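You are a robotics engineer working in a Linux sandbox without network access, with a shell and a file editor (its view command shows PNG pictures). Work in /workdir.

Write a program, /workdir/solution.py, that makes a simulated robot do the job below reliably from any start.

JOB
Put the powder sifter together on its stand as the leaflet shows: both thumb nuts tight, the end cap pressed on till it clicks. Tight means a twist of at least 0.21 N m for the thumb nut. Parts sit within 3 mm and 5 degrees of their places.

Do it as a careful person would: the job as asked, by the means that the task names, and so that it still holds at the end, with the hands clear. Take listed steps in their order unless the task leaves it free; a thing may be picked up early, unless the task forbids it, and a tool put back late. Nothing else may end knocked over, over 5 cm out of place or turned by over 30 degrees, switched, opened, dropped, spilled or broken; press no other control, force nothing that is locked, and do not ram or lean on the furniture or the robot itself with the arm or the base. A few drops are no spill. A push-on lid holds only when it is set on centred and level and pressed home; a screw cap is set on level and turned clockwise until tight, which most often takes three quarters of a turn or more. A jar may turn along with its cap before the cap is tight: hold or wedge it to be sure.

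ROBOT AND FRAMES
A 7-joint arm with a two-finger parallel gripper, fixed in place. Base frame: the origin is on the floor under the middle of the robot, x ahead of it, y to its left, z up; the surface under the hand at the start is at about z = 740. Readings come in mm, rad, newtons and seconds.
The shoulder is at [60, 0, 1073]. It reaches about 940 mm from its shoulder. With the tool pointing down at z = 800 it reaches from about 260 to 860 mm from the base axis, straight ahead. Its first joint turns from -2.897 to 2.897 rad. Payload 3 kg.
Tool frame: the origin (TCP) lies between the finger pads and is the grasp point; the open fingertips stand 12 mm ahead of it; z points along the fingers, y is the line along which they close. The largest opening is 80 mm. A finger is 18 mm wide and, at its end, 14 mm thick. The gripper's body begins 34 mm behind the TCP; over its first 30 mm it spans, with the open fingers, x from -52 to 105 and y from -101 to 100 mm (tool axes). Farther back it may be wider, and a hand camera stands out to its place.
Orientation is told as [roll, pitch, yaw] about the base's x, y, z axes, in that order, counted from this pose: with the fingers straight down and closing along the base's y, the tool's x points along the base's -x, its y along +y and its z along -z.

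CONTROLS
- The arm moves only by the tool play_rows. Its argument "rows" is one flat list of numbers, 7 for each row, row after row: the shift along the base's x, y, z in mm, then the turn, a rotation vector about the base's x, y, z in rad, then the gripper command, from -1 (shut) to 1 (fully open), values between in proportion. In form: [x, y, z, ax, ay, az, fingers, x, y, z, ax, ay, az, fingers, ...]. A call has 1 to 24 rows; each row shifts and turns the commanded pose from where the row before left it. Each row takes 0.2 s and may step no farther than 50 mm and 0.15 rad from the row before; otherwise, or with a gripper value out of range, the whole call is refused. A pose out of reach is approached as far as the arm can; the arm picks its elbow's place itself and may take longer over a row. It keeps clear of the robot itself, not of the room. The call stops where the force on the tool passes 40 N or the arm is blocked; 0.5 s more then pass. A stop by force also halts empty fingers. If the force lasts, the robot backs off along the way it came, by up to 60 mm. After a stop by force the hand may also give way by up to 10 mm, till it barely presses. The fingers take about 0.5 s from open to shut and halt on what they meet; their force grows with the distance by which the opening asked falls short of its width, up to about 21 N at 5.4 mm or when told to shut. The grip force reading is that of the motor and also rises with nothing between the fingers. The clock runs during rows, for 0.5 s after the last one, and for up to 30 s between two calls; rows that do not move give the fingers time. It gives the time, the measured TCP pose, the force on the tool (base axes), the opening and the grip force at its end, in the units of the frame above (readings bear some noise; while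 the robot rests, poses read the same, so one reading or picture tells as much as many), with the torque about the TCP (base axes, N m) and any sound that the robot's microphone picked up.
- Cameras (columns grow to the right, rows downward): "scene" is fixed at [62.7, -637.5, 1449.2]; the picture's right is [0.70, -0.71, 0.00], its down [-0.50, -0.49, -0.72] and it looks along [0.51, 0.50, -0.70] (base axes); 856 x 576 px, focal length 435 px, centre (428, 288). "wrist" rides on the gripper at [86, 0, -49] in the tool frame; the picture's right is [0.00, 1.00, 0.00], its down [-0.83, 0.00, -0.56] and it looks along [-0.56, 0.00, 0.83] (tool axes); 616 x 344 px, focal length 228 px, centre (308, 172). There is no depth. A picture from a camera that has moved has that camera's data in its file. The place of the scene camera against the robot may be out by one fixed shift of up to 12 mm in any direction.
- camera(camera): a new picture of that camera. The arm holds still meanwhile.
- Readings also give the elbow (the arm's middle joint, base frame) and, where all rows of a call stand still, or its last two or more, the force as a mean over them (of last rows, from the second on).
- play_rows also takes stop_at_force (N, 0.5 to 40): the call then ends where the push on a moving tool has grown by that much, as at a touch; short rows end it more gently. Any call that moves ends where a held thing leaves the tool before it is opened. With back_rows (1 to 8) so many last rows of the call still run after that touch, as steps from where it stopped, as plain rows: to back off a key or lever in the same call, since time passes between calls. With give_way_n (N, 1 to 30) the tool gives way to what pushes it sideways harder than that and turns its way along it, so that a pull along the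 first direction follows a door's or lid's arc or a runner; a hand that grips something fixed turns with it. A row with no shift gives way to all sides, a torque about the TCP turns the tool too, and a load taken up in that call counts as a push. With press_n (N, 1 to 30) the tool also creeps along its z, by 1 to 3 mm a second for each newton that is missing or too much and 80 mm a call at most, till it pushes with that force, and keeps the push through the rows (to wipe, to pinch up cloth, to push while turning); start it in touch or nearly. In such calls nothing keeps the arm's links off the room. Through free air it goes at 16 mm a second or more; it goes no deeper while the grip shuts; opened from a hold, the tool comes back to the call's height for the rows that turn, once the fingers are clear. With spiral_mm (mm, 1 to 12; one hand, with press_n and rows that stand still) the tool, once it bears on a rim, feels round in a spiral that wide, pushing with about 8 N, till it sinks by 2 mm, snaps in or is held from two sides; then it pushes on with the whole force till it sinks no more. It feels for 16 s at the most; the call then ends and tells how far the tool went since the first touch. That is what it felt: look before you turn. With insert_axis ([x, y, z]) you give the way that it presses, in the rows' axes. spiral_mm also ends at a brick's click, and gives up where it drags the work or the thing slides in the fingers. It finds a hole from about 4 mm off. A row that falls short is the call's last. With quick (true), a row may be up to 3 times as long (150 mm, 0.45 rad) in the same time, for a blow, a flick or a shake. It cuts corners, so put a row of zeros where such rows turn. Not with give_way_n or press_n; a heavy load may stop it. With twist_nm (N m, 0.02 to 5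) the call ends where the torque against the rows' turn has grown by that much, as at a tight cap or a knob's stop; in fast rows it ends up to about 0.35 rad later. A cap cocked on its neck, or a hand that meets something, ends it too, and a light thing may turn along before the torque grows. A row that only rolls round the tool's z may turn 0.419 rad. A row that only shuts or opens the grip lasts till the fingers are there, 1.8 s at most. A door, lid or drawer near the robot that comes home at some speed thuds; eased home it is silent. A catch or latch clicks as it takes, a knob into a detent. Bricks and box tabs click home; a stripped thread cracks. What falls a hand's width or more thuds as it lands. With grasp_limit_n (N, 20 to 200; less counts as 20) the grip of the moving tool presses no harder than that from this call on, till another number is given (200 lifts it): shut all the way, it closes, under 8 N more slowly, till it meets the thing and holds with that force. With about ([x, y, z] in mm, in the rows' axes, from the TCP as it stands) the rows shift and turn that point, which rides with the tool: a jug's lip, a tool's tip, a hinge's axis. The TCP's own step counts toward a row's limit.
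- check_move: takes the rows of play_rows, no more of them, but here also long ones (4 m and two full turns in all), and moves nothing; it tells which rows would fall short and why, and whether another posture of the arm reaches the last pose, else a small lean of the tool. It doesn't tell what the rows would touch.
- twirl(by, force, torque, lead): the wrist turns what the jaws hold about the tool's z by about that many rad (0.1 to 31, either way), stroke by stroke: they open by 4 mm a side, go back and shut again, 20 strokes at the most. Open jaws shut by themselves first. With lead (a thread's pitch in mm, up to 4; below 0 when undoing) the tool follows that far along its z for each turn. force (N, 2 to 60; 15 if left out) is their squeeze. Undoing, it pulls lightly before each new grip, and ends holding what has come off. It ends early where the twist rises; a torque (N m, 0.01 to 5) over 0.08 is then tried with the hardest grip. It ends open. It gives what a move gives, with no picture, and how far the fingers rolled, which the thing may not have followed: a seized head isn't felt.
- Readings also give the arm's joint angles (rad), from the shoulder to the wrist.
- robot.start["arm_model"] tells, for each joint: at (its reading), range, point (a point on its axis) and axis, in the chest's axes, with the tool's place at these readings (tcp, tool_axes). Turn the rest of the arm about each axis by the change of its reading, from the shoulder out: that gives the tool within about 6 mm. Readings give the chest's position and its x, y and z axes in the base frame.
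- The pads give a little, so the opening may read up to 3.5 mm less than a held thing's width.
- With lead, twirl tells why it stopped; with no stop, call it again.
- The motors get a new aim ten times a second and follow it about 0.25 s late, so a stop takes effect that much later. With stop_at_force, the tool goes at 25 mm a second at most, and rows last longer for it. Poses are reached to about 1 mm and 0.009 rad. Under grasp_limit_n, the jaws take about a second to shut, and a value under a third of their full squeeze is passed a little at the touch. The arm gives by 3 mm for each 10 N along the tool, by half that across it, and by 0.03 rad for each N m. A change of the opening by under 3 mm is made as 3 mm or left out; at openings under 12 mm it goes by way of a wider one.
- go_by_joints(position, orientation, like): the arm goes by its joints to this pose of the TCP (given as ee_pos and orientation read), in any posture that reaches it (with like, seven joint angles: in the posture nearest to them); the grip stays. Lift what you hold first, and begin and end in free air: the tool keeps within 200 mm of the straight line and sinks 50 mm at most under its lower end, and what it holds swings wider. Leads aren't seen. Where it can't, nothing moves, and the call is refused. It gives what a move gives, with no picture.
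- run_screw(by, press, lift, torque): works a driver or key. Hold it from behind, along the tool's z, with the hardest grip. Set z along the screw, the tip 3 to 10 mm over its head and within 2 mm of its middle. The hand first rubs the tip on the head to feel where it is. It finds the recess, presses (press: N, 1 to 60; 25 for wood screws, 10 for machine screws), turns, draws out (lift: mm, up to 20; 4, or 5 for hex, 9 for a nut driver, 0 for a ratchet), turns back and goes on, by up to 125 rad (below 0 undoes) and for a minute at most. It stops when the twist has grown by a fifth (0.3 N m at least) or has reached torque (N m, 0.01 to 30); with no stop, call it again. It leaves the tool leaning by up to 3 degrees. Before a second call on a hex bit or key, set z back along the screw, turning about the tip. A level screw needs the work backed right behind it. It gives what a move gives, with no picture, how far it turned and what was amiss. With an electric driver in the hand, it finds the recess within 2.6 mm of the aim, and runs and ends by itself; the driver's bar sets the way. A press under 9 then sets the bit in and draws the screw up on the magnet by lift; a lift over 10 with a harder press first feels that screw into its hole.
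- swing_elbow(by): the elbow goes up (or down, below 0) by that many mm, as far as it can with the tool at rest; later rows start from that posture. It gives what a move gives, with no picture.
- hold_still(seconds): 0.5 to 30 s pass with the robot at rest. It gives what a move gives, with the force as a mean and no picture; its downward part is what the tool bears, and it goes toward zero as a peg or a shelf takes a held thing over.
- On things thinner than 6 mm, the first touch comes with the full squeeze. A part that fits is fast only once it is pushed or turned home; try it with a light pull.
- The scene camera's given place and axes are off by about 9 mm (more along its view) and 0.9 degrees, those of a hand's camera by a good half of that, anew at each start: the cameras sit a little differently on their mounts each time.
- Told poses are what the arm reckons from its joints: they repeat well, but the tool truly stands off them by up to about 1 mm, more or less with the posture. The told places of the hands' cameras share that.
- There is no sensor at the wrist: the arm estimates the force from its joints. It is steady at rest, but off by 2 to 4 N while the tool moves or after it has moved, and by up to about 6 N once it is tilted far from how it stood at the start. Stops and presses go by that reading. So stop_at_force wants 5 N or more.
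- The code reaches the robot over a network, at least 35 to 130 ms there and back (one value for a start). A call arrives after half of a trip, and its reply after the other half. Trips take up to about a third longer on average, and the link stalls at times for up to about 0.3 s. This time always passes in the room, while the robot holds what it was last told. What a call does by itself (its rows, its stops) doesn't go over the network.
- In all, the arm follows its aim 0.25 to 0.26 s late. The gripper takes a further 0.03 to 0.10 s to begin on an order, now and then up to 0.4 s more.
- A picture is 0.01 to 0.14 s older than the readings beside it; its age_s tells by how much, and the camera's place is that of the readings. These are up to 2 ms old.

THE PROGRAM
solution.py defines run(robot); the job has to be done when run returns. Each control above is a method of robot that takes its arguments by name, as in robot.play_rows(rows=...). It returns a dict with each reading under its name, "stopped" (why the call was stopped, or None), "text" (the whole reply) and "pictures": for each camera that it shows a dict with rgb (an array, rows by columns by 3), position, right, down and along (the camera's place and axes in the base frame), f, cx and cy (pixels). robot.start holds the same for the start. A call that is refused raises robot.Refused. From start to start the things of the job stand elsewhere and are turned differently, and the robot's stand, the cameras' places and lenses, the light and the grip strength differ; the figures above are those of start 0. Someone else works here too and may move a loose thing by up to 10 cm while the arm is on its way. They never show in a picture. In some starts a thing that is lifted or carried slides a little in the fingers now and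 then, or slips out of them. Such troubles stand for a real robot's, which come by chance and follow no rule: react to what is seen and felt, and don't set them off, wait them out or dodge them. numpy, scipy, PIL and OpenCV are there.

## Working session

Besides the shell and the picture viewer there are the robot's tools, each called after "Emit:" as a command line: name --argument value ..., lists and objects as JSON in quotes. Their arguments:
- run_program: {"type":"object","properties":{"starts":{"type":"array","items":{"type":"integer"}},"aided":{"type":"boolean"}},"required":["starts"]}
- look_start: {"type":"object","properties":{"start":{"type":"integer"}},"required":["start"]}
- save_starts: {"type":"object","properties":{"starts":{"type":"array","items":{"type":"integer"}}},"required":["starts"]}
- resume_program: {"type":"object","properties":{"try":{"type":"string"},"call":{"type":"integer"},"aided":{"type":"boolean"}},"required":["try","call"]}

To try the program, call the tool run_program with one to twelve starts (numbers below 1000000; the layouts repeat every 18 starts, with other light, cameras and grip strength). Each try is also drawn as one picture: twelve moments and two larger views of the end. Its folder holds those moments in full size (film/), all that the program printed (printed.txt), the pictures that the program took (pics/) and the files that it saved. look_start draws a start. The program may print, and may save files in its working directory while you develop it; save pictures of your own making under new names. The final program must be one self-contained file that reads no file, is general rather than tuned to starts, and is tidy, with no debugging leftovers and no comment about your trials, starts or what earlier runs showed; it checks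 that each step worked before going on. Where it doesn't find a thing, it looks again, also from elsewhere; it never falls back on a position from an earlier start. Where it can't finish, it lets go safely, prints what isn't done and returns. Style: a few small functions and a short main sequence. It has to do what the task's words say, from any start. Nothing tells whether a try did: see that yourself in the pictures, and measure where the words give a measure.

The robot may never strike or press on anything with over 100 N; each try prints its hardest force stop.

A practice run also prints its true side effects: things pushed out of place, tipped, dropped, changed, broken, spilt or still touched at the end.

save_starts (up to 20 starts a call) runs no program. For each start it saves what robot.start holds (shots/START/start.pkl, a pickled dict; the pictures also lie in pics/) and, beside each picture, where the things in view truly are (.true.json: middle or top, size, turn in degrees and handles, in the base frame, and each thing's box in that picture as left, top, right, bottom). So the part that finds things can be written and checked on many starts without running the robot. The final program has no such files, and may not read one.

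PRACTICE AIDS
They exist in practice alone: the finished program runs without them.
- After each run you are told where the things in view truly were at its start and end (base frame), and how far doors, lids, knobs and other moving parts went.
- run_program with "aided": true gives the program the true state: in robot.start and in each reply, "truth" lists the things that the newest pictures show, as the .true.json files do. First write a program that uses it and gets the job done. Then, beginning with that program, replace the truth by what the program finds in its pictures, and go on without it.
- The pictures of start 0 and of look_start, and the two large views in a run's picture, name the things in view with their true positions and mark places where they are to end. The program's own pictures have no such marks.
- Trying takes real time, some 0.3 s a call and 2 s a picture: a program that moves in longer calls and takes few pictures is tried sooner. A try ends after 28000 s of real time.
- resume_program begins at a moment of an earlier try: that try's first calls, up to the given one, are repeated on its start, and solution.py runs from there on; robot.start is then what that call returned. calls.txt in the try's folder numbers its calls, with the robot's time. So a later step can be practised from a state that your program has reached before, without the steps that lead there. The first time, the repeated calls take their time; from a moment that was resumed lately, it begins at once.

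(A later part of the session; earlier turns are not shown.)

```bash
cd /workdir; cat dev/p5_job.py
```

```text
# ---------------------------------------------------------------- the leaflet's steps

def step(part, seat, entries, holds, on=None, x=0.0, proud=0.0):
    """One part's way from the table to its seat.

    seat, x: its place on the stand; entries: the heights above the seat at which it has to enter something;
    holds: where it can be gripped, best first; on: the part that it is centred on;
    proud: how far it stays above its seat till it is turned or pressed home.
    """
    return SimpleNamespace(part=part, seat=level(x, 0, seat), entries=entries, holds=holds, on=on, proud=proud)


def hold(at, width, ways=2, around=0.0):
    """A place for the TCP, what the opening reads there, and in how many ways the hand can be turned on it."""
    return [(level(yaw=around) @ level(*at, 2 * np.pi * way / ways), width) for way in range(ways)]


TIGHT = 0.21  # N m

STEPS = [
    step(CUP, 12, (6,), [hold((0, 0, 50), 53.5, 1)]),
    step(CRADLE, 105, (87, 59.5), [hold((0, 41.8, 14), 10.5, around=a) for a in (0, 0.3, -0.3, 0.6, -0.6)]),
    step(HOPPER, 88, (13.5,), [hold((0, 42, 64), 3.5)], on=CRADLE),
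    step(DISC, 120.5, (39.5,), [hold((0, 0, 30), 7.8, 1)]),
    step(PADDLE, 126, (32.5,), [hold((0, 0, 51.5), 9, 24)], on=DISC),
    step(BAR, 164.5, (32.5, 27.5, 24, 12), [hold((x, 0, 14), 23.8) for x in (0, 25, -25, 50, -50)]),
    step(NUT, 176.5, (15.5,), [hold((0, 0, 16), 27.8, 1)], x=-POST_X, proud=8),
    step(NUT, 176.5, (15.5,), [hold((0, 0, 16), 27.8, 1)], x=POST_X, proud=8),
    step(CRANK, 177, (20, 11.5), [hold((16, 0, 14), 21.8), hold((42, 0, 30), 15.5, 24)], on=BAR),
    step(CAP, 191, (7,), [hold((0, 0, 14), 17, 1)], on=CRANK, proud=1),
]


def turns(period):
    """The turns about z by multiples of period; by small steps if that is 0."""
    return [level(yaw=yaw) for yaw in np.arange(0, 2 * np.pi - 0.01, period or np.pi / 12)]


def grips(job):
    """The ways to hold the part, plainest first: the hand's pose in the part's frame, the openings and a cost."""
    found = [SimpleNamespace(pose=turn @ raised(T, 8 * abs(lean)) @ pose(turn=(0, lean, 0)), width=width,
                             opening=min(width + 20, 76), cost=8 * rank + 150 * abs(lean))
             for rank, ways in enumerate(job.holds) for T, width in ways for turn in turns(job.part.period)
             for lean in np.radians(span(28, 7))]
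    return sorted(found, key=lambda grip: grip.cost)


# ---------------------------------------------------------------- what lies where

# Where the camera looks when it searches the table: x and y from the stand, and the turn from straight on.
OUTLOOKS = [(-290, 20, 0), (0, 20, 0), (290, 20, 0), (330, 90, 2.0), (0, 110, 2.9), (-330, 90, -1.2),
            (-250, -110, 1.2), (0, -120, 0.4), (250, -110, -1.0)]


def thing(part, T):
    return SimpleNamespace(part=part, pose=T)


def footprint(item):
    return carry(item.pose, np.vstack([points for colour, points in item.part.patches if colour != "table"]))[:, :2]


def far_side(views, stand):
    """Points on whatever bounds the bare table behind the stand: the leaning leaflet, the tubs, the wall."""
    xs, ys = span(640, 10), np.arange(190, 620, 5)
    spots = carry(stand, grid(xs, ys, [0]))
    bare = np.max([sample(v.colour("table"), v.pixels(carry(inv(v.camera), spots))) for v in views], axis=0)
    _, labels, stats, _ = cv2.connectedComponentsWithStats((bare > 0.7).reshape(len(xs), -1).astype(np.uint8), connectivity=4)
    covered = (stats[labels, cv2.CC_STAT_AREA] < 200) | (labels == 0) | (ys > 500)
    feet = ys[cv2.morphologyEx(covered.astype(np.uint8), cv2.MORPH_OPEN, np.ones((5, 21))).argmax(1)]
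    return carry(stand, [(x, y + 0.55 * z, z) for x, y in zip(xs, feet) for z in range(0, 280, 10)])


def points_of(things):
    return np.vstack([carry(t.pose, t.part.cloud) for t in things])


class Bench:
    """What is known of the stand, the parts on it, the things around it and the load in the hand."""

    def __init__(self, hand):
        self.hand, self.loose, self.built, self.idle, self.load = hand, [], [], [], None
        self.stand, views = calibrate(hand, find_stand(hand))
        self.backdrop = far_side(views + self.survey(), self.stand)

    def holding(self):
        return self.load is not None and self.hand.width > self.load.width - 2

    def fixed(self):
        return [thing(STAND, self.stand), *self.built]

    def things(self, but=None):
        return [t for t in self.fixed() + self.idle + self.loose if t is not but]

    def surroundings(self, at, things):
        """The points that a hand coming straight down to that place has to keep clear of."""
        points = np.vstack([self.backdrop] + [points_of(things) - drop * UP for drop in range(0, 200, 40)])
        return points[(norm(points[:, :2] - at[:2], axis=1) < 270) & (points[:, 2] > max(at[2] - 20, TABLE_Z - 5))]

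    def vacant(self, new, but=None):
        """Whether no other known thing lies in that place."""
        return all(np.mean(norm(footprint(new)[:, None] - footprint(other), axis=2).min(1) < 12) < 0.25
                   for other in self.fixed() + self.loose if other is not but)

    def clear_spot(self, but=None):
        """The roomiest of some handy spots beside the stand."""
        spots = carry(self.stand, grid(np.r_[-400:-199:25, 200:401:25], span(100, 25), [0]))
        spots = spots[np.abs(norm((spots - SHOULDER)[:, :2], axis=1) - 550) < 130]
        return spots[norm(spots[:, None, :2] - points_of(self.things(but))[::3, :2], axis=2).min(1).argmax()]

    def look(self):
        carried = [thing(self.load.part, self.hand.pose @ self.load.held)] if self.load else []
        return self.hand.look([(t.part.shape, t.pose) for t in self.fixed() + carried])

    def look_at(self, target, swing, distance):
        """A picture of target from that side, taken from higher up if things are in the hand's way."""
        goal = within_reach(looking_at(target, bearing(target) + swing, distance))
        while gaps(goal, 80, self.surroundings(goal[:3, 3], self.things())).min() < 25 and goal[2, 3] < TABLE_Z + 330:
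            goal = within_reach(raised(goal, 20))
        self.hand.fingers = 1.0
        self.travel(goal)
        return self.look()

    def travel(self, goal):
        """To goal, over the top of everything."""
        start, points = self.hand.pose, points_of(self.things())
        a, b = start[:2, 3], goal[:2, 3]
        share = np.clip((points[:, :2] - a) @ (b - a) / max(norm(b - a) ** 2, 1), 0, 1)
        near = norm(points[:, :2] - a - np.outer(share, b - a), axis=1) < 160
        below = max(-self.load.held[2, 3] + 5, 15) if self.load else 15
        height = max(points[near, 2].max(initial=TABLE_Z + 90) + 25 + below, goal[2, 3])
        way = [within_reach(raised(T, max(height - T[2, 3], 0))) for T in (start, goal)]
        stopped = self.hand.move(*way, goal, stride=40)
        if stopped:
            raise Trouble(f"the arm was stopped on its way ({stopped})")

    def survey(self):
        """Looks over the table, from as many sides as it takes to see all the parts that are not yet fitted."""
        wanted = [job.part for job in STEPS[len(self.built):]]
        views, found, out = [], [], yaw_of(self.stand) + np.pi / 2
        self.hand.fingers = 1.0
        for x, y, swing in OUTLOOKS:
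            self.travel(within_reach(looking_at(carry(self.stand, (x, y, 0)), out + swing, 400, np.radians(72))))
            views.append(self.look())
            found += [(score, thing(part, T)) for part in {p.name: p for p in wanted}.values()
                      for score, T in search(views[-1], part, self.stand[:3, 3], 620) if score > 0.25]
            self.loose, sure = [], 0
            for score, new in sorted(found, key=lambda f: -f[0]):
                if sum(t.part is new.part for t in self.loose) < sum(p is new.part for p in wanted) and self.vacant(new):
                    new.score = score
                    self.loose.append(new)
                    sure += score > 0.5
            if len(views) >= 3 and sure == len(wanted):
                break
        note("survey", len(views), *[f"{t.part.name.split()[-1]}{t.pose[:2, 3].round()}{t.score:.2f}" for t in self.loose])
        return views

    def spot(self, view, item):
        """Finds the item in the picture, where it was or where someone may have put it; tells whether it is there."""
        around = np.r_[item.pose[:2, 3], self.stand[2, 3]]
        found = [(score - norm((T - item.pose)[:2, 3]) / 1000, T) for score, T in search(view, item.part, around, 130)
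                 if self.vacant(thing(item.part, T), but=item)]
        T, share = fit_level([view], item.part, item.pose, reach=3)
        score, T = max(found + [(0.7 * share, T)], key=lambda f: f[0])
        if score > 0.33:
            turned = wrap(yaw_of(T) - yaw_of(item.pose), item.part.period) if item.part.period else 0.0
            item.pose = level(*T[:3, 3], yaw_of(item.pose) + turned)
        return score > 0.33


# ---------------------------------------------------------------- picking up

def easiest(poses, width, points):
    """The least awkward of these hand poses, with its cost."""
    return min(((T, awkwardness(T, width, points)) for T in poses), key=lambda option: option[1])


def choose_grip(bench, job, item, things, seat=None):
    """The grip that is least awkward among those things, and at the seat if one is given; and its cost."""
    here = bench.surroundings(item.pose[:3, 3], things)
    there = None if seat is None else bench.surroundings(seat[:3, 3], things)
    best, lowest = None, np.inf
    for grip in grips(job):
        if grip.cost >= lowest:
            break
        cost = grip.cost + awkwardness(item.pose @ grip.pose, grip.opening, here)
        if cost < lowest and seat is not None:
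            cost += easiest([seat @ turn @ grip.pose for turn in turns(job.part.period)], grip.width + 10, there)[1]
        if cost < lowest:
            best, lowest = grip, cost
    return best, lowest


def approach(bench, job, item, seat):
    """Brings the open fingers just over the item and returns the grip to take."""
    hand, part = bench.hand, job.part
    for _ in range(4):
        planned = item.pose
        grip, cost = choose_grip(bench, job, item, bench.things(but=item), seat)
        if cost > 500:
            raise Trouble(f"the hand cannot get at the {part.name}")
        note("  grip", cost, grip.pose[:3, 3], "gaps", gaps(item.pose @ grip.pose, grip.opening, bench.surroundings(item.pose[:3, 3], bench.things(but=item))), "twist", twist_of(item.pose @ grip.pose), "lean", np.degrees(lean_of(grip.pose)), "stretch", stretch_of(item.pose @ grip.pose))
        hand.fingers = grip.opening / 40 - 1
        over = part.height - grip.pose[2, 3] + 12 + 10 * lean_of(grip.pose)
        bench.travel(within_reach(raised(planned @ grip.pose, over + 75)))
        hand.raise_elbow()
        far = bench.look()
        if not bench.spot(far, item):
            break
        for other in bench.loose:
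            if other is not item and norm((other.pose - item.pose)[:2, 3]) < 200:
                was = other.pose
                bench.spot(far, other)
                if norm((other.pose - was)[:2, 3]) > 8: note("  NEIGHBOUR MOVED", other.part.name, (other.pose - was)[:2, 3])
        if norm(carry(item.pose, part.cloud) - carry(planned, part.cloud), axis=1).max() > 8:
            note("  MOVED", item.pose[:3, 3] - planned[:3, 3])
            continue
        hand.move(within_reach(raised(item.pose @ grip.pose, over + 10)), stride=25)
        near = bench.look()
        T = fit_level([far, near], part, item.pose, reach=3, rise=0.7)[0]
        share = fit_level([near], part, T, reach=2)[1]
        note("  approach", T[:3, 3] - planned[:3, 3], T[:3, 3], share)
        if share > 0.4:
            item.pose = T
            return grip
    raise Trouble(f"the {part.name} is not where it was seen")


def check_load(bench):
    """Takes a picture and finds how the load lies in the fingers now; returns the picture."""
    hand, load = bench.hand, bench.load
    if not bench.holding():
        note("  EMPTY", hand.width, hand.pose[:3, 3], hand.reply["stopped"])
        raise Trouble(f"the {load.part.name} is not in the fingers")
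    view = bench.look()

    def moved(x):
        return pose(x[:3] + x[6] * view.hand[2, :3], x[3:6]) @ load.taken

    def fit(x, sink, tip):
        spread = (0.25, 0.6, 0.15, 0.003, tip, 0.01, sink)
        x, share, _ = refine(lambda x: [(view, load.part.shape, view.hand @ moved(x))], x, spread, prior=np.zeros(7))
        return moved(x), share

    load.held, share = fit(np.zeros(7), 0.01, 0.002)
    slides = grid([0], [0], [0], [0], span(0.4, 0.02), [0], span(14, 0.5))
    likely = likeness([view], load.part.shape, view.hand @ np.array([moved(x) for x in slides]), 1.5)
    slid, better = fit(slides[(likely - 0.1 * np.abs(slides[:, 4])).argmax()], 5, 0.006)
    note("  held", *[v for T in (load.held, slid) for v in ((T @ inv(load.taken))[:3, 3], np.degrees(turn_of(T @ inv(load.taken))))], share, better, hand.width, "SLID" if better > share + 0.1 else "")
    if better > share + 0.1:
        load.held = load.taken = slid
    return view


def take(bench, item, grip, goal):
    """Shuts the fingers on the item, which draws it to their middle, and lifts it."""
    hand = bench.hand
    hand.open(0)
    held = pose((0, (inv(goal) @ hand.pose)[1, 3], 0)) @ inv(hand.pose) @ item.pose
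    bench.load = SimpleNamespace(part=item.part, width=grip.width, taken=held, held=held, home=item.pose)
    bench.loose = [t for t in bench.loose if t is not item]
    hand.slide([5, 10, 10, 10])
    check_load(bench)


def pick(bench, job, item, seat=None):
    """Takes the item off the table, in a grip that suits the seat."""
    hand, part = bench.hand, job.part
    grip = approach(bench, job, item, seat)
    goal = item.pose @ grip.pose
    hand.settle(raised(goal, hand.pose[2, 3] - goal[2, 3]), tries=3)
    if hand.slide([(goal[2, 3] - hand.pose[2, 3]) / 8] * 8, stop_at_force=10):
        raise Trouble(f"the fingers met something over the {part.name}")
    if part is PADDLE and not bench.idle:
        bench.idle.append(thing(BLOCK, item.pose))
    take(bench, item, grip, goal)


# ---------------------------------------------------------------- seating

# Offsets that are tried in turn when a part does not go in.
NUDGES = [(0, 0), (0, 0), (1, 0), (-1, 0), (0, 1), (0, -1), (1.4, 1.4), (-1.4, -1.4), (1.4, -1.4), (-1.4, 1.4)]


def sight_stand_shift(bench, view):
    """The shift by which the picture shows the stand, and all on it, off its known place."""
    def shifted(x):
        return bench.stand @ level(*x) @ inv(bench.stand)

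    x, share, _ = refine(lambda x: [(view, t.part.shape, shifted(x) @ t.pose) for t in bench.fixed()],
                         np.zeros(4), (1, 1, 0.3, 0.003))
    note("  drift", x[:3], np.degrees(x[3]), share)
    return shifted(x)


def sight_seat_shift(bench, job, view):
    """The same for the seat of a part, which follows the part that it is centred on."""
< truncated lines 300-351 >
...he mark."""
    hand.open(42)
    hand.settle(level(*seat[:2, 3], seat[2, 3] + job.proud + job.part.height + 2, yaw_of(hand.pose)))
    note("  over", hand.pose[:3, 3] - seat[:3, 3])
    for _ in range(4):
        reply = hand.call("twirl", by=31, torque=TIGHT, lead=1.25)
        note("  twirl", reply["fingers rolled"], reply["strokes"], reply["stopped"], hand.pose[:3, 3] - seat[:3, 3], reply["orientation"])
        if reply["stopped"]:
            break
    for _ in range(3):
        hand.settle(level(*seat[:2, 3], seat[2, 3] + job.part.height + 1, bearing(seat[:3, 3]) + 1.2))
        hand.open(0)
        twists, widths = [hand.reply["wrist_torque"][2]], []
        while len(twists) < 15 and max(twists) - twists[0] < 2.4 * TIGHT:
            hand.play([np.r_[0, 0, 0, 0, 0, -0.06]])
            twists.append(hand.reply["wrist_torque"][2])
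            widths.append(hand.width)
        note("  twists", twists, widths, hand.reply["grip_force"])
        hand.open(42)
        rest = (twists[0] + hand.reply["wrist_torque"][2]) / 2
        note("  rest", hand.reply["wrist_torque"][2], max(twists) - rest)
        if max(twists) - rest > 1.4 * TIGHT:
            return
    raise Trouble("a thumb nut does not get tight")


def press(hand, job, seat):
    """Presses the cap home with the shut fingertips, harder and harder till it has clicked."""
    hand.slide([5, 10, 10])
    hand.open(0)
    hand.settle(level(*seat[:2, 3], seat[2, 3] + job.proud + job.part.height + 18, yaw_of(hand.pose)))
    note("  touch", hand.sounds, hand.slide([-1.5] * 10, stop_at_force=6), hand.pose[:3, 3] - seat[:3, 3], hand.force)
    for force in (14, 20, 25, 30):
        hand.slide([0] * 4, press_n=force)
        note("  press", force, hand.pose[:3, 3] - seat[:3, 3], hand.force, hand.sounds)
        if "snap" in hand.sounds or "click" in hand.sounds:
            break
    else:
        raise Trouble("the end cap does not click")
    hand.slide([3, 5])
    hand.open(60)


def confirm(bench, job, seat):
    """Draws the hand back and checks in a picture, from another side if need be, that the part sits in its place."""
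    hand = bench.hand
    hand.slide([5, 10, 15])
    for swing in (None, 1.2, 0.0):
        view = bench.look() if swing is None else bench.look_at(seat[:3, 3], swing, 220)
        shift = sight_stand_shift(bench, view)
        T, share = fit_level([view], job.part, seat, reach=3, rise=0.7)
        off = inv(shift @ bench.stand @ job.seat) @ T
        turned = wrap(yaw_of(off), job.part.period) if job.part.period else 0.0
        note("  rests", off[:3, 3], np.degrees(turned), share)
        if share > 0.4 and norm(off[:3, 3]) < 3 and abs(turned) < np.radians(4):
            bench.built.append(thing(job.part, inv(shift) @ T))
            return
    raise Trouble(f"the {job.part.name} does not sit in its place")


# ---------------------------------------------------------------- parts that have fallen

# Holds that serve only to turn a part over.
SPARE_HOLDS = {
    CRADLE.name: [hold((66, 0, 7), 23.4)],
    HOPPER.name: [hold((0, 0, 20), 70, 1)],
    CRANK.name: [hold((0, 21, 6), 64, around=-np.pi / 2)],
}


def stray_spots(bench, views, part):
    """Places on the table where the part's colours show and no known thing accounts for them, likeliest first."""
    xs, ys = span(640, 3), span(330, 3)
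    spots = carry(bench.stand, grid(xs, ys, [np.ptp(part.cloud, axis=0).min() / 2.5]))
    tallies = np.zeros((3, len(spots)))
    for view in views:
        free = np.ones(view.rgb.shape[:2], np.float32)
        for t in bench.loose + bench.idle + bench.built:
            cv2.fillConvexPoly(free, cv2.convexHull(view.pixels(carry(inv(view.camera) @ t.pose, t.part.cloud)).astype(np.int32)), 0)
        own = np.max([view.colour(colour) for colour, _ in part.patches if colour != "table"], axis=0)
        masks = np.dstack([free, free * own, free * view.colour("table")])
        tallies += sample(masks, view.pixels(carry(inv(view.camera), spots))).T * view.clear(spots)
    looks, own, bare = tallies.reshape(3, len(xs), -1)
    blobs = cv2.morphologyEx((own > 0.45 * looks + 0.1).astype(np.uint8), cv2.MORPH_CLOSE, np.ones((5, 5)))
    _, _, stats, middles = cv2.connectedComponentsWithStats(blobs)
    bare = cv2.blur(bare, (45, 45)) / cv2.blur(looks + 1e-3, (45, 45))
    found = []
    for area, (column, row) in zip(9 * stats[1:, cv2.CC_STAT_AREA], np.round(middles[1:]).astype(int)):
        full = np.prod(np.sort(np.ptp(part.cloud, axis=0))[1:]) * 0.5
        found.append((bare[row, column] * min(area / full, full / area) ** 0.5, carry(bench.stand, (xs[row], ys[column], 0))))
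    found = sorted(found, key=lambda f: -f[0])[:4]
    note("  strays", part.name, *[f"{spot[:2].round()}{score:.2f}" for score, spot in found])
    return [spot for score, spot in found if score > 0.12]


def inspect(bench, part, spots):
    """Looks at these spots from three sides each till the part is found; returns its pose, or None."""
    for spot in spots:
        views = [bench.look_at(spot, swing, 170 + part.radius) for swing in (2.9, 0.8, -1.3)]
        T, share = fit_fallen(views, part, spot)
        note("  inspected", part.name, T[:3, 3], np.degrees(lean_of(T)), share)
        if share > 0.45:
            return T
    return None


def stands(item):
    height = item.pose[2, 3] - TABLE_Z
    return lean_of(item.pose) < 0.05 and min(abs(height), abs(height - item.part.foot)) < 3.5


def clear_of_table(T, opening):
    """The hand pose, raised if need be till the fingertips are just clear of the table."""
    return raised(T, max(TABLE_Z + 2.5 - T[2, 3] + np.abs(T[2, :3]) @ (9, opening / 2 + 14, 12), 0))


def choose_turn(bench, job, item, spot):
    """The grip on a fallen part, and the hand's pose at the spot, that together bring it nearest to upright."""
    part, here = item.part, bench.surroundings(item.pose[:3, 3], bench.things(but=item))
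    here, options = np.vstack([here, points_of([item])]), []
    for rank, ways in enumerate(job.holds + SPARE_HOLDS.get(part.name, [])):
        for (T, width), turn, lean in product(ways, turns(part.period), span(np.pi, 0.07)):
            opening = min(width + 20, 80)
            goal = item.pose @ turn @ raised(T, min(part.height - 5 - T[2, 3], 0)) @ pose(turn=(0, lean, 0)) @ pose(5 * UP)
            if lean_of(goal) < 1.2 and abs(goal[2, 1]) < 0.3:
                goal = clear_of_table(goal, opening)
                cost = 8 * rank + 300 * goal[2, 1] ** 2 + 30 * lean_of(goal) + awkwardness(goal, opening, here)
                options.append((cost, SimpleNamespace(pose=inv(item.pose) @ goal, width=width, opening=opening)))
    best = (np.inf, None, None)
    for (cost, grip), lean in product([option for option in options if option[0] < 500], span(1.0, 0.05)):
        T = resting(part, level(*spot, bearing(spot)) @ pose(turn=(0, lean, 0)) @ inv(grip.pose), spot[2] + 1)
        release = clear_of_table(raised(T, 6 * min(lean_of(T), 1)) @ grip.pose, grip.opening)
        best = min(best, (cost + awkwardness(release, grip.opening, np.zeros((0, 3))) + 1100 * lean_of(T), grip, release),
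                   key=lambda option: option[0])
    if best[0] > 1100 * lean_of(item.pose) + 400:
        raise Trouble(f"the hand cannot get at the fallen {part.name}")
    _, grip, release = best
    middle = pose(carry(release @ inv(grip.pose), part.cloud).mean(0) * (1, 1, 0))
    releases = [level(*spot[:2]) @ turn @ inv(middle) @ release for turn in turns(0)]
    note("  turn", best[0], "gaps", gaps(item.pose @ grip.pose, grip.opening, here), gaps(release, grip.opening, np.zeros((0, 3))), "leans", np.degrees(lean_of(item.pose @ grip.pose)), np.degrees(lean_of(release)), "left", np.degrees(lean_of(release @ inv(grip.pose))), "twist", twist_of(item.pose @ grip.pose), "width", grip.width)
    return grip, easiest(releases, grip.opening, bench.surroundings(spot, bench.things(but=item)))[0]


def stand_up(bench, job, item):
    """Takes a fallen part to a clear spot and lets it go there as upright as the hand can turn it; returns the spot."""
    hand, spot = bench.hand, bench.clear_spot(but=item)
    grip, release = choose_turn(bench, job, item, spot)
    hand.fingers = grip.opening / 40 - 1
    bench.travel(item.pose @ grip.pose @ pose(50 * UP))
    item.pose, share = fit_free([bench.look()], item.part, item.pose, (1.5, 1.5, 0.3, 0.01, 0.01, 0.01))
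    goal = clear_of_table(item.pose @ grip.pose, grip.opening)
    hand.settle(goal @ pose(35 * UP), tries=3)
    note("  over", share, (inv(goal) @ hand.pose)[:3, 3], np.degrees(turn_of(inv(goal) @ hand.pose)), hand.reply["joint angles"])
    if share < 0.35 or norm(turn_of(inv(goal) @ hand.pose)) > 0.06 or hand.move(goal, stride=4, stop_at_force=10):
        raise Trouble(f"the fingers do not get round the fallen {item.part.name}")
    take(bench, item, grip, goal)
    note("  taken", hand.width)
    bench.travel(raised(release, 20))
    hand.move(release, stride=2.5, stop_at_force=6)
    note("  release", hand.width, (hand.pose - release)[:3, 3], hand.reply["stopped"])
    bench.load = None
    bench.loose.append(item)
    item.pose = release @ inv(grip.pose)
    hand.open(grip.opening)
    hand.move(hand.pose @ pose(50 * UP), stride=10)
    return spot


def topple(bench, item):
    """Tips the bar off its edge with a fingertip, to the side where there is more room; returns where it will lie."""
    hand, middle = bench.hand, carry(item.pose, (0, 0, 6))
    points = bench.surroundings(middle, bench.things(but=item))
    poses = [level(*middle[:2], TABLE_Z + 30, yaw_of(item.pose) + way) @ level(x) for way in (0, np.pi) for x in (0, 30, -30)]
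    start = easiest(poses, 80, points)[0]
    side = max((-1, 1), key=lambda side: norm(points - middle - 50 * side * start[:3, 1], axis=1).min(initial=99))
    hand.fingers = 30 / 40 - 1
    bench.travel(raised(start, 30))
    hand.move(start, start @ level(y=27 * side), stride=4, stop_at_force=10)
    hand.slide([10, 20, 20])
    return (middle + 18 * side * start[:3, 1]) * (1, 1, 0) + bench.stand[2, 3] * UP


def recover(bench, suspect):
    """Looks over the table afresh, finds the suspect part and any that is missing however they lie, and stands them up."""
    views, jobs, found = bench.survey(), STEPS[len(bench.built):], []
    bench.loose = [t for t in bench.loose if t.part is not suspect]
    for job in jobs:
        if sum(t.part is job.part for t in bench.loose) < sum(other.part is job.part for other in jobs):
            T = inspect(bench, job.part, stray_spots(bench, views, job.part))
            if T is not None:
                bench.loose.append(thing(job.part, T))
                found.append((job, bench.loose[-1]))
    for job, item in found:
        for turns_left in range(4, -1, -1):
            if stands(item):
                item.pose = level(*item.pose[:3, 3], yaw_of(item.pose))
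                break
            if not turns_left:
                raise Trouble(f"the {job.part.name} does not stay upright")
            note("RIGHTING", job.part.name)
            on_edge = job.part is BAR and abs(item.pose[2, 1]) > 0.7
            T = inspect(bench, job.part, [topple(bench, item) if on_edge else stand_up(bench, job, item)])
            if T is None:
                raise Trouble(f"the {job.part.name} has rolled away")
            item.pose = T


# ---------------------------------------------------------------- the job

def set_down(bench, places):
    """Stands the load on the table, or the paddle on its peg, at the handiest of these poses."""
    part = bench.load.part
    bench.loose.append(thing(part, put(bench, places, (16,))))
    bench.hand.slide([5, 10, 20])


def make_room(bench):
    """Moves parts to a clear spot while that is easy, if they would be hard to fit from where they lie."""
    for index, job in list(enumerate(STEPS))[len(bench.built):]:
        earlier = STEPS[len(bench.built):index]
        for item in [t for t in bench.loose if t.part is job.part and t.part is not PADDLE]:
            others = [t for t in bench.loose if t is not item and all(t.part is not e.part for e in earlier)]
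            then = bench.fixed() + bench.idle + others + [thing(e.part, bench.stand @ e.seat) for e in earlier]
            cost = choose_grip(bench, job, item, then, bench.stand @ job.seat)[1]
            if cost > 170 and choose_grip(bench, job, item, bench.things(but=item))[1] < min(cost - 80, 170 if earlier else 500):
                note("MAKE ROOM", job.part.name, cost)
                pick(bench, job, item)
                set_down(bench, [pose(bench.clear_spot()) @ turn for turn in turns(0)])


def let_go(bench):
    """Puts the load back where it came from, or else down where the hand is, and lifts the open hand clear."""
    hand = bench.hand
    if bench.holding():
        hand.slide([5, 10, 20])
        if lean_of(bench.load.home) < 0.05:
            with suppress(Trouble):
                set_down(bench, [bench.load.home])
    if bench.holding():
        lower(hand, carry(hand.pose @ bench.load.held, bench.load.part.cloud)[:, 2].min() - bench.stand[2, 3], ())
    bench.load = None
    hand.open(hand.width + 10)
    hand.slide([10, 20, 30])


def seat_part(bench, job):
    """Brings a part to its seat, and tries again after a fresh look round if something goes amiss."""
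    seat, suspect = bench.stand @ job.seat, None
    for attempts_left in range(5, -1, -1):
        try:
            if suspect:
                recover(bench, suspect)
            if suspect or not bench.built:
                make_room(bench)
            item = next((t for t in bench.loose if t.part is job.part), None)
            if item is None:
                raise Trouble(f"the {job.part.name} is not to be seen")
            pick(bench, job, item, seat)
            bench.hand.sounds = ""
            return put(bench, [seat @ turn for turn in turns(job.part.period)], job.entries, job.proud,
                       lambda view: sight_seat_shift(bench, job, view))
        except Trouble as trouble:
            note("TROUBLE", trouble)
            if not attempts_left:
                raise
            suspect = bench.load.part if bench.load else job.part
            let_go(bench)


def run(robot):
    bench = None
    try:
        bench = Bench(Hand(robot))
        for job in STEPS:
            note(job.part.name)
            seat = seat_part(bench, job)
            if job.part is NUT:
                tighten(bench.hand, job, seat)
            if job.part is CAP:
                press(bench.hand, job, seat)
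            confirm(bench, job, seat)
        bench.hand.slide([30, 30, 30])
        print("The sifter is put together.")
    except (Trouble, robot.Refused) as trouble:
        left = [job.part.name for job in STEPS[len(bench.built) if bench else 0:]]
        print(f"Stopped: {trouble}. Not done: {', '.join(left)}.")
        if bench:
            let_go(bench)
```

```bash
cd /workdir; sed -n 295,356p dev/p5_job.py; cat dev/rec.py dev/x_quick.py dev/x_tip.py dev/tip.sh; cat dev/sum.sh dev/rsum.sh; cat dev/fallen.py dev/load.py dev/held.py
```

```text
    return shifted(x)


def sight_seat_shift(bench, job, view):
    """The same for the seat of a part, which follows the part that it is centred on."""
    shift = sight_stand_shift(bench, view)
    for base in (t for t in bench.built if t.part is job.on):
        x, share, _ = refine(lambda x: [(view, base.part.shape, level(*x) @ shift @ base.pose)], np.zeros(2), (0.5, 0.5))
        off = (level(*x) @ shift @ base.pose - shift @ bench.stand @ job.seat)[:2, 3]
        note("  base", x, share, bench.stand[:2, :2].T @ off)
        shift = level(*off) @ shift
    return shift


def lower(hand, height, entries):
    """Lets the hand down by a little more than height, slowly past the entries, till it meets something."""
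    steps = []
    while height > -3:
        steps.append(-1.0 if any(-2.5 < height - entry < 3 for entry in entries) else -2.5)
        height += steps[-1]
    return hand.slide(steps, stop_at_force=6)


def put(bench, places, entries, proud=0.0, sight=lambda view: np.eye(4)):
    """Carries the load to the handiest of these poses, lets it down and lets go; returns the pose."""
    hand, load = bench.hand, bench.load
    points = bench.surroundings(places[0][:3, 3], bench.things())
    goal, cost = easiest([T @ inv(load.held) for T in places], load.width + 10, points)
    note("  seating", cost, gaps(goal, load.width + 10, points), twist_of(goal))
    if cost > 500:
        raise Trouble(f"the {load.part.name} cannot be put in place in this grip")
    planned, height, hint = goal @ load.held, entries[0], np.zeros(3)
    bench.travel(raised(goal, height + 16))
    hand.raise_elbow()
    for nudge in NUDGES:
        place = sight(check_load(bench)) @ planned
        hand.settle(place @ pose(hint + (*nudge, height + 4)) @ inv(load.held))
        before = inv(place) @ hand.pose @ load.held
        stopped = lower(hand, before[2, 3], (*entries, proud))
        note("  lowered", before[:3, 3], (inv(place) @ hand.pose @ load.held)[:3, 3], hand.force, (stopped or "no stop")[:50])
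        check_load(bench)
        off = inv(place) @ hand.pose @ load.held
        if off[2, 3] < proud + 2.5 and norm(off[:2, 3]) < 3 and lean_of(off) < 0.06:
            hand.open(load.width + 10)
            bench.load = None
            return place
        note("  BLOCKED", off[:3, 3], np.degrees(lean_of(off)))
        guided = (off - before)[:3, 3] * (1, 1, 0)
        if norm(guided) > 0.7:
            hint = np.clip(off[:3, 3] * (1, 1, 0) + 0.5 * guided, -2.5, 2.5)
        height = min(off[2, 3] + load.part.radius * lean_of(off), entries[0] + 3)
        hand.slide([2, 3, 3])
    raise Trouble(f"the {load.part.name} does not go into its place")


def tighten(hand, job, seat):
    """Runs the nut down its stud, then turns it on with the hardest grip till the twist is well over the mark."""
    hand.open(42)
    hand.settle(level(*seat[:2, 3], seat[2, 3] + job.proud + job.part.height + 2, yaw_of(hand.pose)))
    note("  over", hand.pose[:3, 3] - seat[:3, 3])
    for _ in range(4):
        reply = hand.call("twirl", by=31, torque=TIGHT, lead=1.25)


# ---- dev recorder
import pickle as _pk, traceback as _tb, builtins as _b
REPLAY = None
_out = open('log.txt', 'w')
def print(*a): _b.print(*a, file=_out, flush=True)
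_recs = []
def note(*a):
    def f(v):
        if isinstance(v, (float, np.floating)): return f'{v:.2f}'
        if isinstance(v, (np.ndarray, list)): return '[' + ' '.join(f'{x:.1f}' if isinstance(v, np.ndarray) else f'{x:g}' for x in v) + ']'
        return str(v)
    print(f'{len(_recs[0].log) - 1:3d}' if _recs else '', *map(f, a))
class _Rec:
    def __init__(s, robot):
        s._r = robot; s.Refused = robot.Refused
        s.old = _pk.load(open('/workdir/runs/' + REPLAY[0] + '/rec.pkl', 'rb'))[:REPLAY[1] + 1] if REPLAY else []
        s.start = s.old[0][2] if REPLAY else robot.start; s.log = [('start', {}, s.start)]
    def __getattr__(s, name):
        def f(**kw):
            if len(s.log) < len(s.old):
                assert s.old[len(s.log)][0] == name, (len(s.log), name)
                r = s.old[len(s.log)][2]
            else: r = getattr(s._r, name)(**kw)
            s.log.append((name, kw, r)); return r
        return f
_check_load = check_load
def check_load(bench):
    view = _check_load(bench); r = _recs[0].log[-1][2]; part = bench.load.part
    c = carry(view.hand @ bench.load.held, [(21 if part is CRANK else 0, 0, part.height / 2)])[0]
    ts = [t for t in r.get('truth') or [] if t['name'] == part.name]
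    if ts:
        t = min(ts, key=lambda t: norm(t['centre'] - c)); note("    true-est (hand)", view.hand[:3, :3].T @ (t['centre'] - c), 'tilt', t.get('tilt'), 'est', np.degrees(lean_of(view.hand @ bench.load.held)))
    return view
_run = run
def run(robot):
    rec = _Rec(robot); _recs.append(rec)
    try: _run(rec)
    except Exception: print(_tb.format_exc())
    finally: _pk.dump(rec.log, open('rec.pkl', 'wb'))


def tighten(hand, job, seat): hand.open(42)
_confirm = confirm
def confirm(bench, job, seat):
    if job.part is NUT:
        bench.hand.slide([5, 10, 15]); bench.built.append(thing(NUT, raised(seat, 8)))
    else: _confirm(bench, job, seat)
_seat_part = seat_part
_let_go = let_go
def let_go(bench):
    lost = bench.load.part.name if bench.load and not bench.holding() else None
    _let_go(bench)
    if lost:
        r = bench.hand.robot.camera(camera="scene")
        note("LOST", lost, str([t for t in r.get('truth') or [] if t['name'] == lost]))


_put = put
_rng = []
TIPS = TIPLIST
def put(bench, places, entries, proud=0.0, sight=lambda view: np.eye(4)):
    hand, part = bench.hand, bench.load.part
    if not _rng:
        _rng.append(np.random.default_rng(int(hand.robot.start['pictures']['wrist']['rgb'].sum())))
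        _rng.append(set(_rng[0].choice(TIPS, min(NTIPS, len(TIPS)), replace=False)))
    rng, todo = _rng
    name = part.name.split()[-1]
    if entries == (16,) or name not in todo:
        return _put(bench, places, entries, proud, sight)
    todo.remove(name)
    spot = bench.clear_spot() + (*rng.uniform(-25, 25, 2), 0)
    if part in (CRADLE, DISC) or (part is BAR and rng.random() < 0.3):
        T = bench.stand @ level(rng.choice((-1, 1)) * rng.uniform(30, 70), -(part.radius + 38), 40, np.pi / 2 + rng.uniform(-.3, .3))
        goal = easiest([T @ turn @ inv(bench.load.held) for turn in turns(part.period)], 40, bench.surroundings(T[:3, 3], bench.things()))[0]
        bench.travel(goal)
    else:
        tilt = (rng.uniform(1.0, 1.2), 0, 0) if part in (BAR, CRANK) else (0, rng.uniform(1.0, 1.35), 0)
        goal = level(*spot[:2], TABLE_Z + 140, bearing(spot) + (1.5 if part in (BAR, CRANK) else 2.8)) @ pose(turn=tilt)
        if part in (BAR, CRANK): goal = level(*spot[:2], TABLE_Z + 150, bearing(spot) + 1.57) @ pose(turn=(-tilt[0], 0, 0))
        bench.travel(level(*spot[:2], 1000, yaw_of(goal)))
        hand.move(raised(goal, 60), goal)
    hand.open(bench.load.width + 25); hand.call("hold_still", seconds=1.5)
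    hand.move(raised(hand.pose, 60), level(*hand.pose[:2, 3], 1000, yaw_of(goal))); hand.open(0)
    raise Trouble("TIPPED on purpose")
_inspect = inspect
def inspect(bench, part, spots):
    T = _inspect(bench, part, spots)
    for name, kw, r in _recs[0].log[::-1]:
        ts = [t for t in r.get('truth') or [] if t['name'] == part.name]
        if ts: break
    if ts:
        c = carry(T, (21 if part is CRANK else 0, 0, part.height / 2)) if T is not None else np.zeros(3)
        t = min(ts, key=lambda t: norm(t['centre'] - c)); note("  INSPECT truth", part.name, t['centre'], t['tilt'], "est", -1 if T is None else np.degrees(lean_of(T)), "off", c - t['centre'])
    return T
#!/bin/bash
cd /workdir; sed "s/TIPLIST/$1/; s/NTIPS/$2/" dev/x_tip.py > /tmp/x_tip.py; dev/build.sh dev/x_quick.py /tmp/x_tip.py dev/rec.py
#!/bin/bash
cd /workdir
for d in "$@"; do echo "== $d $(grep -c BLOCKED $d/log.txt) blocked; $(tail -1 $d/log.txt | cut -c1-120)"; awk '/^ *[0-9]+ (catch cup|hopper cradle|sifter hopper|sieve disc|sifter paddle|bridge bar|thumb nut|sifter crank|end cap)$/{p=$NF} /BLOCK|TROUBLE|MOVED|ROOM|EMPTY|LOST|Error|RIGHT/{print p,$0} /SLID/{if ($(NF-2)-$(NF-3)>0.3) print p,$0}' $d/log.txt | sed 's/  */ /g' | cut -c1-${W:-170} | head -${N:-8}; done
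#!/bin/bash
for d in "$@"; do echo "== $d"; grep -E "TROUBLE|strays|INSPECT|turn |over |taken|release|RIGHT|Stopped|Error|together|line " $d/log.txt | sed 's/  */ /g; s/; the commanded pose.*//' | cut -c1-${W:-190}; done
exec(open('/workdir/dev/load.py').read())
def cases(pattern='runs/016_*'):
    for run in sorted(glob.glob(pattern)):
        lines=open(run+'/log.txt').read().split('\n'); got=None
        for k,l in enumerate(lines):
            if ' DROP ' in l and 'unseen' not in l:
                c=int(l[:3]); name=l[9:].split('[')[0].rsplit(' ',3)[0]
                if got is None: got=calibrated(run)
                L,D,stand=got
                end=int(lines[k+1][:3]) if lines[k+1].strip() else len(L)
                if not ('PICS' in lines[k+1] or 'arm was stopped' in lines[k+1]): continue
                calls=[i for i in range(c+1,end+1) if L[i][0]=='camera']
                at=carry(stand,np.array(l.split('[')[1].split(']')[0].split(),float))
                t=min((t for t in L[c][2]['truth'] if t['name']==name),key=lambda t:norm(t['centre']-at))
                t2=[u for i in calls for u in (L[i][2].get('truth') or []) if u['name']==name and norm(np.array(u['centre'])-t['centre'])<60]
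                if calls: yield run,KINDS[name],(t2[-1] if t2 else t),D,calls,stand
import sys,pickle,json,glob,time; sys.path.insert(0,'/workdir/dev')
exec(''.join(open(f).read() for f in sorted(glob.glob('/workdir/dev/p[0-9]_*.py'))))
from draw import overlay,mont
np.set_printoptions(linewidth=200,suppress=True)
def views(run):
    L=pickle.load(open(run+'/rec.pkl','rb')); V=[]; last=L[0][2]
    for i,(n,kw,r) in enumerate(L):
        if 'ee_pos' in r: last=r
        if n=='camera' and kw['camera']=='wrist':
            v=View(r['pictures']['wrist']); v.hand=pose(last['ee_pos'],Rotation.from_euler('xyz',last['orientation']).as_rotvec()); v.width=last['gripper_width']
            v.told=v.camera; v.screens=[(finger_shape(v.width),v.hand)]; v.call=i; v.truth=r.get('truth'); V.append(v)
    return L,V
KINDS={k.name:k for k in (CUP,CRADLE,HOPPER,DISC,PADDLE,BAR,NUT,CRANK,CAP)}
def note(*a):
    def f(v):
        if isinstance(v, (float, np.floating)): return f'{v:.2f}'
        if isinstance(v, (np.ndarray, list)): return '[' + ' '.join(f'{x:.1f}' if isinstance(v, np.ndarray) else f'{x:g}' for x in v) + ']'
        return str(v)
    print(*map(f,a))
def hand_of(r): return pose(r['ee_pos'],Rotation.from_euler('xyz',r['orientation']).as_rotvec())
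class Lazy:
    def __init__(s,L,mount): s.L,s.mount=L,mount
    def __iter__(s): return (i for i,(n,kw,r) in enumerate(s.L) if n=='camera')
    def __getitem__(s,i):
        last=next(r for n,kw,r in s.L[i::-1] if 'ee_pos' in r); r=s.L[i][2]
        v=View(r['pictures']['wrist']); v.hand=hand_of(last); v.width=last['gripper_width']; v.camera=v.hand@s.mount
        v.screens=[(finger_shape(v.width),v.hand)]; v.call=i; v.truth=r.get('truth'); return v
def calibrated(run):
    import re
    L=pickle.load(open(run+'/rec.pkl','rb'))
    line=[l for l in open(run+'/log.txt') if ' mount ' in l][-1]
    g=[np.array(x.split(),float) for x in re.findall(r'\[(.*?)\]',line)]
    yaw=float(line.split(']')[-1].split()[0])
    mount=inv(hand_of(L[0][2]))@View(L[0][2]['pictures']['wrist']).camera@pose(g[0],g[1]*1e-3)
    return L,Lazy(L,mount),level(*g[2],np.radians(yaw))
def fitdims(make,p0,sp,views,poses,psp,iters=(2,1.5,1,1,1,1,1)):
    p=np.array(p0,float); sp=np.array(sp,float); poses=[T.copy() for T in poses]; X=np.zeros((len(views),6))
    for reach in iters:
        n=len(p)+6*len(views); H=np.eye(n); g=np.r_[(p0-p)/sp,(-X/np.array(psp)).ravel()]; sh=[]
        S=make(p); Sn=[make(p+d) for d in np.diag(sp*1e-3)]
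        for i,v in enumerate(views):
            T=poses[i]@pose(X[i,:3],X[i,3:]); loc=inv(v.camera)@T; eye=inv(loc)[:3,3]
            allp,_=S.outline(eye); pts,nr=v.edges(S,T)
            idx=[np.argmin(norm(allp-q,axis=1)) for q in pts]
            uv=v.pixels(carry(loc,pts)); o,s=v.match(uv,nr,reach); w=2*s/(1+(o/(.6*reach))**2)**2
            J=np.zeros((n,len(pts)))
            for k,s2 in enumerate(Sn):
                q=s2.outline(eye)[0]
                if len(q)==len(allp): J[k]=((v.pixels(carry(loc,q[idx]))-uv)*nr).sum(1)*1e3
            for k in range(6):
                x=X[i].copy(); x[k]+=psp[i][k]*1e-3
                J[len(p)+6*i+k]=((v.pixels(carry(inv(v.camera)@poses[i]@pose(x[:3],x[3:]),pts))-uv)*nr).sum(1)*1e3
            H+=(J*w)@J.T; g+=J@(w*o); sh.append(np.mean((abs(o)<.8)&(s>.25)))
        d=np.linalg.solve(H,g); p+=sp*d[:len(p)]; X+=np.array(psp)*d[len(p):].reshape(-1,6)
    print(p.round(2),(sp*np.sqrt(np.diag(inv(H)))[:len(p)]).round(2),np.round(sh,2))
    return p,[T@pose(x[:3],x[3:]) for T,x in zip(poses,X)]
exec(open('/workdir/dev/load.py').read())
def carries(run):
    """[(part, taken, [calls])] from the log"""
    L,D,stand=calibrated(run); out=[]; lines=open(run+'/log.txt').read().split('\n')
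    for k,l in enumerate(lines):
        t=l[4:].strip()
        if t.startswith('approach'):
            c=int(l[:3]); at=np.array(l.split('[')[2].split(']')[0].split(),float)
            calls=[]
            for m in lines[k+1:]:
                u=m[4:].strip()
                if u.startswith(('approach','grip','TROUBLE')): break
                if u.startswith('held'): calls.append(int(m[:3]))
            if not calls: continue
            v=D[c]; ts=[x for x in v.truth if x['name'] in KINDS]
            x=min(ts,key=lambda x:norm(np.array(x['centre'][:2])-at[:2])-(21 if x['name']=='sifter crank' else 0)); part=KINDS[x['name']]
            T=fit_level([v],part,level(*at,np.radians(x['yaw'])),reach=2)[0]; T[:3,3]=at
            shut=hand_of(L[calls[0]-2][2]); out.append((part,inv(shut)@T,calls))
    return L,D,stand,out
def true_off(v,part,held):
    c=carry(v.hand@held,[(21 if part is CRANK else 0,0,part.height/2)])[0]
    ts=[t for t in v.truth if t['name']==part.name]
    if not ts: return np.zeros(3),-1
    t=min(ts,key=lambda t:norm(t['centre']-c)); return v.hand[:3,:3].T@(t['centre']-c),t['tilt']
```

```bash
cd /workdir; ls runs | tail -40; cat runs/017_start85/log.txt | cut -c1-170 | sed -n 1,70p
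```

```text
012_start48
012_start49
012_start51
012_start52
013_start53
013_start54
014_start55
014_start56
014_start57
014_start58
014_start59
014_start60
015_start61
015_start62
015_start63
015_start64
015_start65
015_start66
015_start67
015_start68
015_start69
015_start70
015_start71
015_start72
016_start73
016_start74
016_start75
016_start76
016_start77
016_start78
016_start79
016_start80
016_start81
016_start82
016_start83
016_start84
017_start85
017_start86
018_start85
019_start85
 10 mount [1.7 -1.2 1.7] [-7.2 2.1 -2.6] [530.5 219.4 740.5] -90.07 0.87
 17 survey 3 bar[781. -47.]0.97 cap[431. 202.]0.95 disc[395.  28.]0.93 cradle[628. 460.]0.88 crank[728. 213.]0.81 cup[621. 133.]0.80 hopper[392. 347.]0.80 nut[369. 459.]0
 17 catch cup
 17   grip 67.87 [0.0 0.0 50.0] gaps [27.3 46.5 39.3 20.5 20.2 15.0] twist 0.29 lean 0.00 stretch 493.83
 21   approach [-0.6 -1.6 0.5] [619.9 131.1 741.0] 0.76
 26   held [0.1 -0.1 -0.3] [-0.0 -0.1 0.0] [0.4 -0.1 -0.3] [-0.0 -0.5 0.0] 0.70 0.69 54.30 
 26     true-est (hand) [0.4 1.3 -0.7] tilt 0 est 0.11
 32 TROUBLE TIPPED on purpose
 35 LOST catch cup [{'name': 'catch cup', 'centre': [376.0, -112.0, 770.0], 'size': [55.0, 55.0, 60.0], 'yaw': -101.0, 'tilt': 180, 'foot_top_z': [740.0, 800.0]}]
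 41 survey 3 bar[781. -47.]0.97 disc[395.  28.]0.95 cap[430. 202.]0.94 cradle[628. 460.]0.88 crank[728. 212.]0.79 hopper[392. 346.]0.79 cup[ 377. -112.]0.71 nut[395. 128.
 41   strays catch cup [317. -47.]0.61 [855. 675.]0.56 [ 560. -375.]0.43 [ 371. -131.]0.42
 48   inspected catch cup [304.5 -30.8 768.2] 89.74 0.27
 55   inspected catch cup [851.0 683.2 768.4] 89.41 0.47
 55   INSPECT truth catch cup [376 -112 770] 180 est 89.41 off [501.0 780.2 -1.3]
 55 RIGHTING catch cup
 55 TROUBLE the hand cannot get at the fallen catch cup
 63 survey 3 bar[781. -47.]0.97 disc[394.  28.]0.96 cap[430. 202.]0.94 cradle[628. 459.]0.86 crank[728. 213.]0.79 hopper[392. 346.]0.79 nut[369. 458.]0.72 cup[ 376. -111.
 63   strays catch cup [317. -50.]0.61 [855. 675.]0.56 [ 569. -375.]0.45 [ 371. -131.]0.41
 70   inspected catch cup [309.4 -43.8 767.7] 89.52 0.35
 77   inspected catch cup [850.9 682.4 768.1] 88.99 0.44
 84   inspected catch cup [565.8 -363.2 768.0] 90.37 0.15
 91   inspected catch cup [376.3 -113.0 739.6] 0.28 0.65
 91   INSPECT truth catch cup [376 -112 770] 180 est 0.28 off [0.2 -0.9 -0.4]
 91   grip 42.35 [0.0 0.0 50.0] gaps [45.6 59.6 59.3 85.6 115.3 99.0] twist 0.61 lean 0.00 stretch 259.41
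 93   elbow [0.113 -0.286 -0.538 2.92 -0.312 0.49 -0.387] 0.21 None
 96   approach [-0.2 0.2 0.0] [376.1 -112.9 739.6] 0.60
103   held [0.3 -0.1 0.1] [0.0 -0.0 0.0] [0.3 -0.1 0.1] [0.0 -0.0 -0.0] 0.65 0.64 54.70 
103     true-est (hand) [0.2 0.9 0.4] tilt 180 est 0.02
103   seating 41.88 [31.8 48.1 33.1 9.8 14.2 60.8] 0.61
105   held [0.4 -0.1 0.1] [0.0 -0.1 0.0] [0.3 -0.1 0.1] [0.0 -0.3 0.0] 0.75 0.79 54.70 
105     true-est (hand) [-0.1 0.9 0.1] tilt 180 est 0.23
105   drift [-0.2 0.4 -0.1] -0.22 0.89
108   lowered [-0.3 0.0 9.9] [0.1 -0.2 -0.2] [-0.2 0.5 0.3] stopped in row 10: the force on the tool changed b
109   held [0.2 -0.1 0.0] [0.0 -0.1 0.0] [0.3 -0.1 0.1] [0.0 0.1 -0.0] 0.73 0.69 54.70 
109     true-est (hand) [-0.2 1.2 -0.1] tilt 180 est 0.34
112   drift [0.0 0.3 -0.1] -0.15 0.69
112   rests [-0.0 0.1 -0.4] 0.00 0.69
112 hopper cradle
112   grip 6.65 [-0.0 -41.8 14.0] gaps [10.3 24.3 50.3 50.3 36.0 23.9] twist 1.44 lean 0.00 stretch 611.09
116   approach [0.5 -0.5 0.6] [628.1 459.0 740.9] 0.91
123   held [0.2 0.3 -0.1] [-0.1 -0.1 0.6] [0.2 0.3 -0.2] [-0.1 -0.2 0.7] 0.88 0.88 10.40 
123     true-est (hand) [1.3 0.5 -1.1] tilt 0 est 0.17
129 TROUBLE TIPPED on purpose
132 LOST hopper cradle [{'name': 'hopper cradle', 'centre': [397.0, 187.0, 758.0], 'size': [186.0, 94.0, 12.0], 'yaw': 5.0, 'tilt': 11, 'foot_top_z': [734.0, 783.0]}]
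151 survey 9 disc[395.  27.]0.98 bar[781. -47.]0.97 hopper[392. 346.]0.95 crank[728. 213.]0.90 nut[369. 458.]0.79 paddle[539. -24.]0.71 cradle[397. 187.]0.60
151   strays hopper cradle [395. 187.]0.45 [819. 342.]0.03
158   inspected hopper cradle [399.2 186.6 752.7] 10.65 0.89
158   INSPECT truth hopper cradle [397 187 758] 11 est 10.65 off [1.3 0.3 0.6]
158   strays thumb nut [530. 108.]0.86 [531. 327.]0.70 [480. 210.]0.67 [392. 130.]0.66
165   inspected thumb nut [532.1 103.9 745.3] 45.89 0.51
165   INSPECT truth thumb nut [394 128 748] 0 est 45.89 off [137.9 -18.4 2.9]
165   strays end cap
165   INSPECT truth end cap [430 202 747] 0 est -1 off [-430.0 -202.0 -747.0]
165 RIGHTING hopper cradle
165   turn 12.41 gaps [9.0 12.0 34.0 34.0 64.8 99.0] [10.5 24.5 50.5 50.5 116.5 99.0] leans 10.65 0.00 left 0.00 twist -0.32 width 10.50
169   over 0.90 [0.4 0.1 35.7] [0.1 -0.1 0.2] [0.073 0.169 0.218 2.759 -1.086 0.206 1.265]
173   held [0.3 -0.4 -0.0] [0.0 -0.1 -0.2] [0.3 -0.4 -0.0] [0.0 -0.1 -0.2] 0.82 0.82 10.40 
173     true-est (hand) [-1.0 1.2 -0.2] tilt 11 est 10.90
173   taken 10.40
175   release 10.40 [-0.2 0.8 -0.1] None
183   inspected hopper cradle [455.7 -179.9 740.3] 0.23 0.89
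183   INSPECT truth hopper cradle [455 -179 746] 0 est 0.23 off [0.6 -0.9 0.3]
183 RIGHTING thumb nut
183 TROUBLE the hand cannot get at the fallen thumb nut
191 survey 3 bar[781. -48.]0.97 disc[395.  27.]0.95 cap[431. 202.]0.95 cradle[ 456. -180.]0.86 hopper[392. 347.]0.80 crank[728. 213.]0.79 nut[369. 458.]0.72 paddle[539. -
191   strays hopper cradle [ 458. -183.]0.55 [819. 348.]0.04 [813. 435.]0.03 [819. 453.]0.01
197   inspected hopper cradle [455.8 -179.9 740.3] 0.15 0.90
197   INSPECT truth hopper cradle [455 -179 746] 0 est 0.15 off [0.8 -0.9 0.3]
197   grip 4.00 [-0.0 -41.8 14.0] gaps [10.3 24.3 50.3 50.3 56.0 99.0] twist 0.43 lean 0.00 stretch 346.10
201   approach [-0.3 -0.2 -0.1] [455.5 -180.1 740.2] 0.93
```

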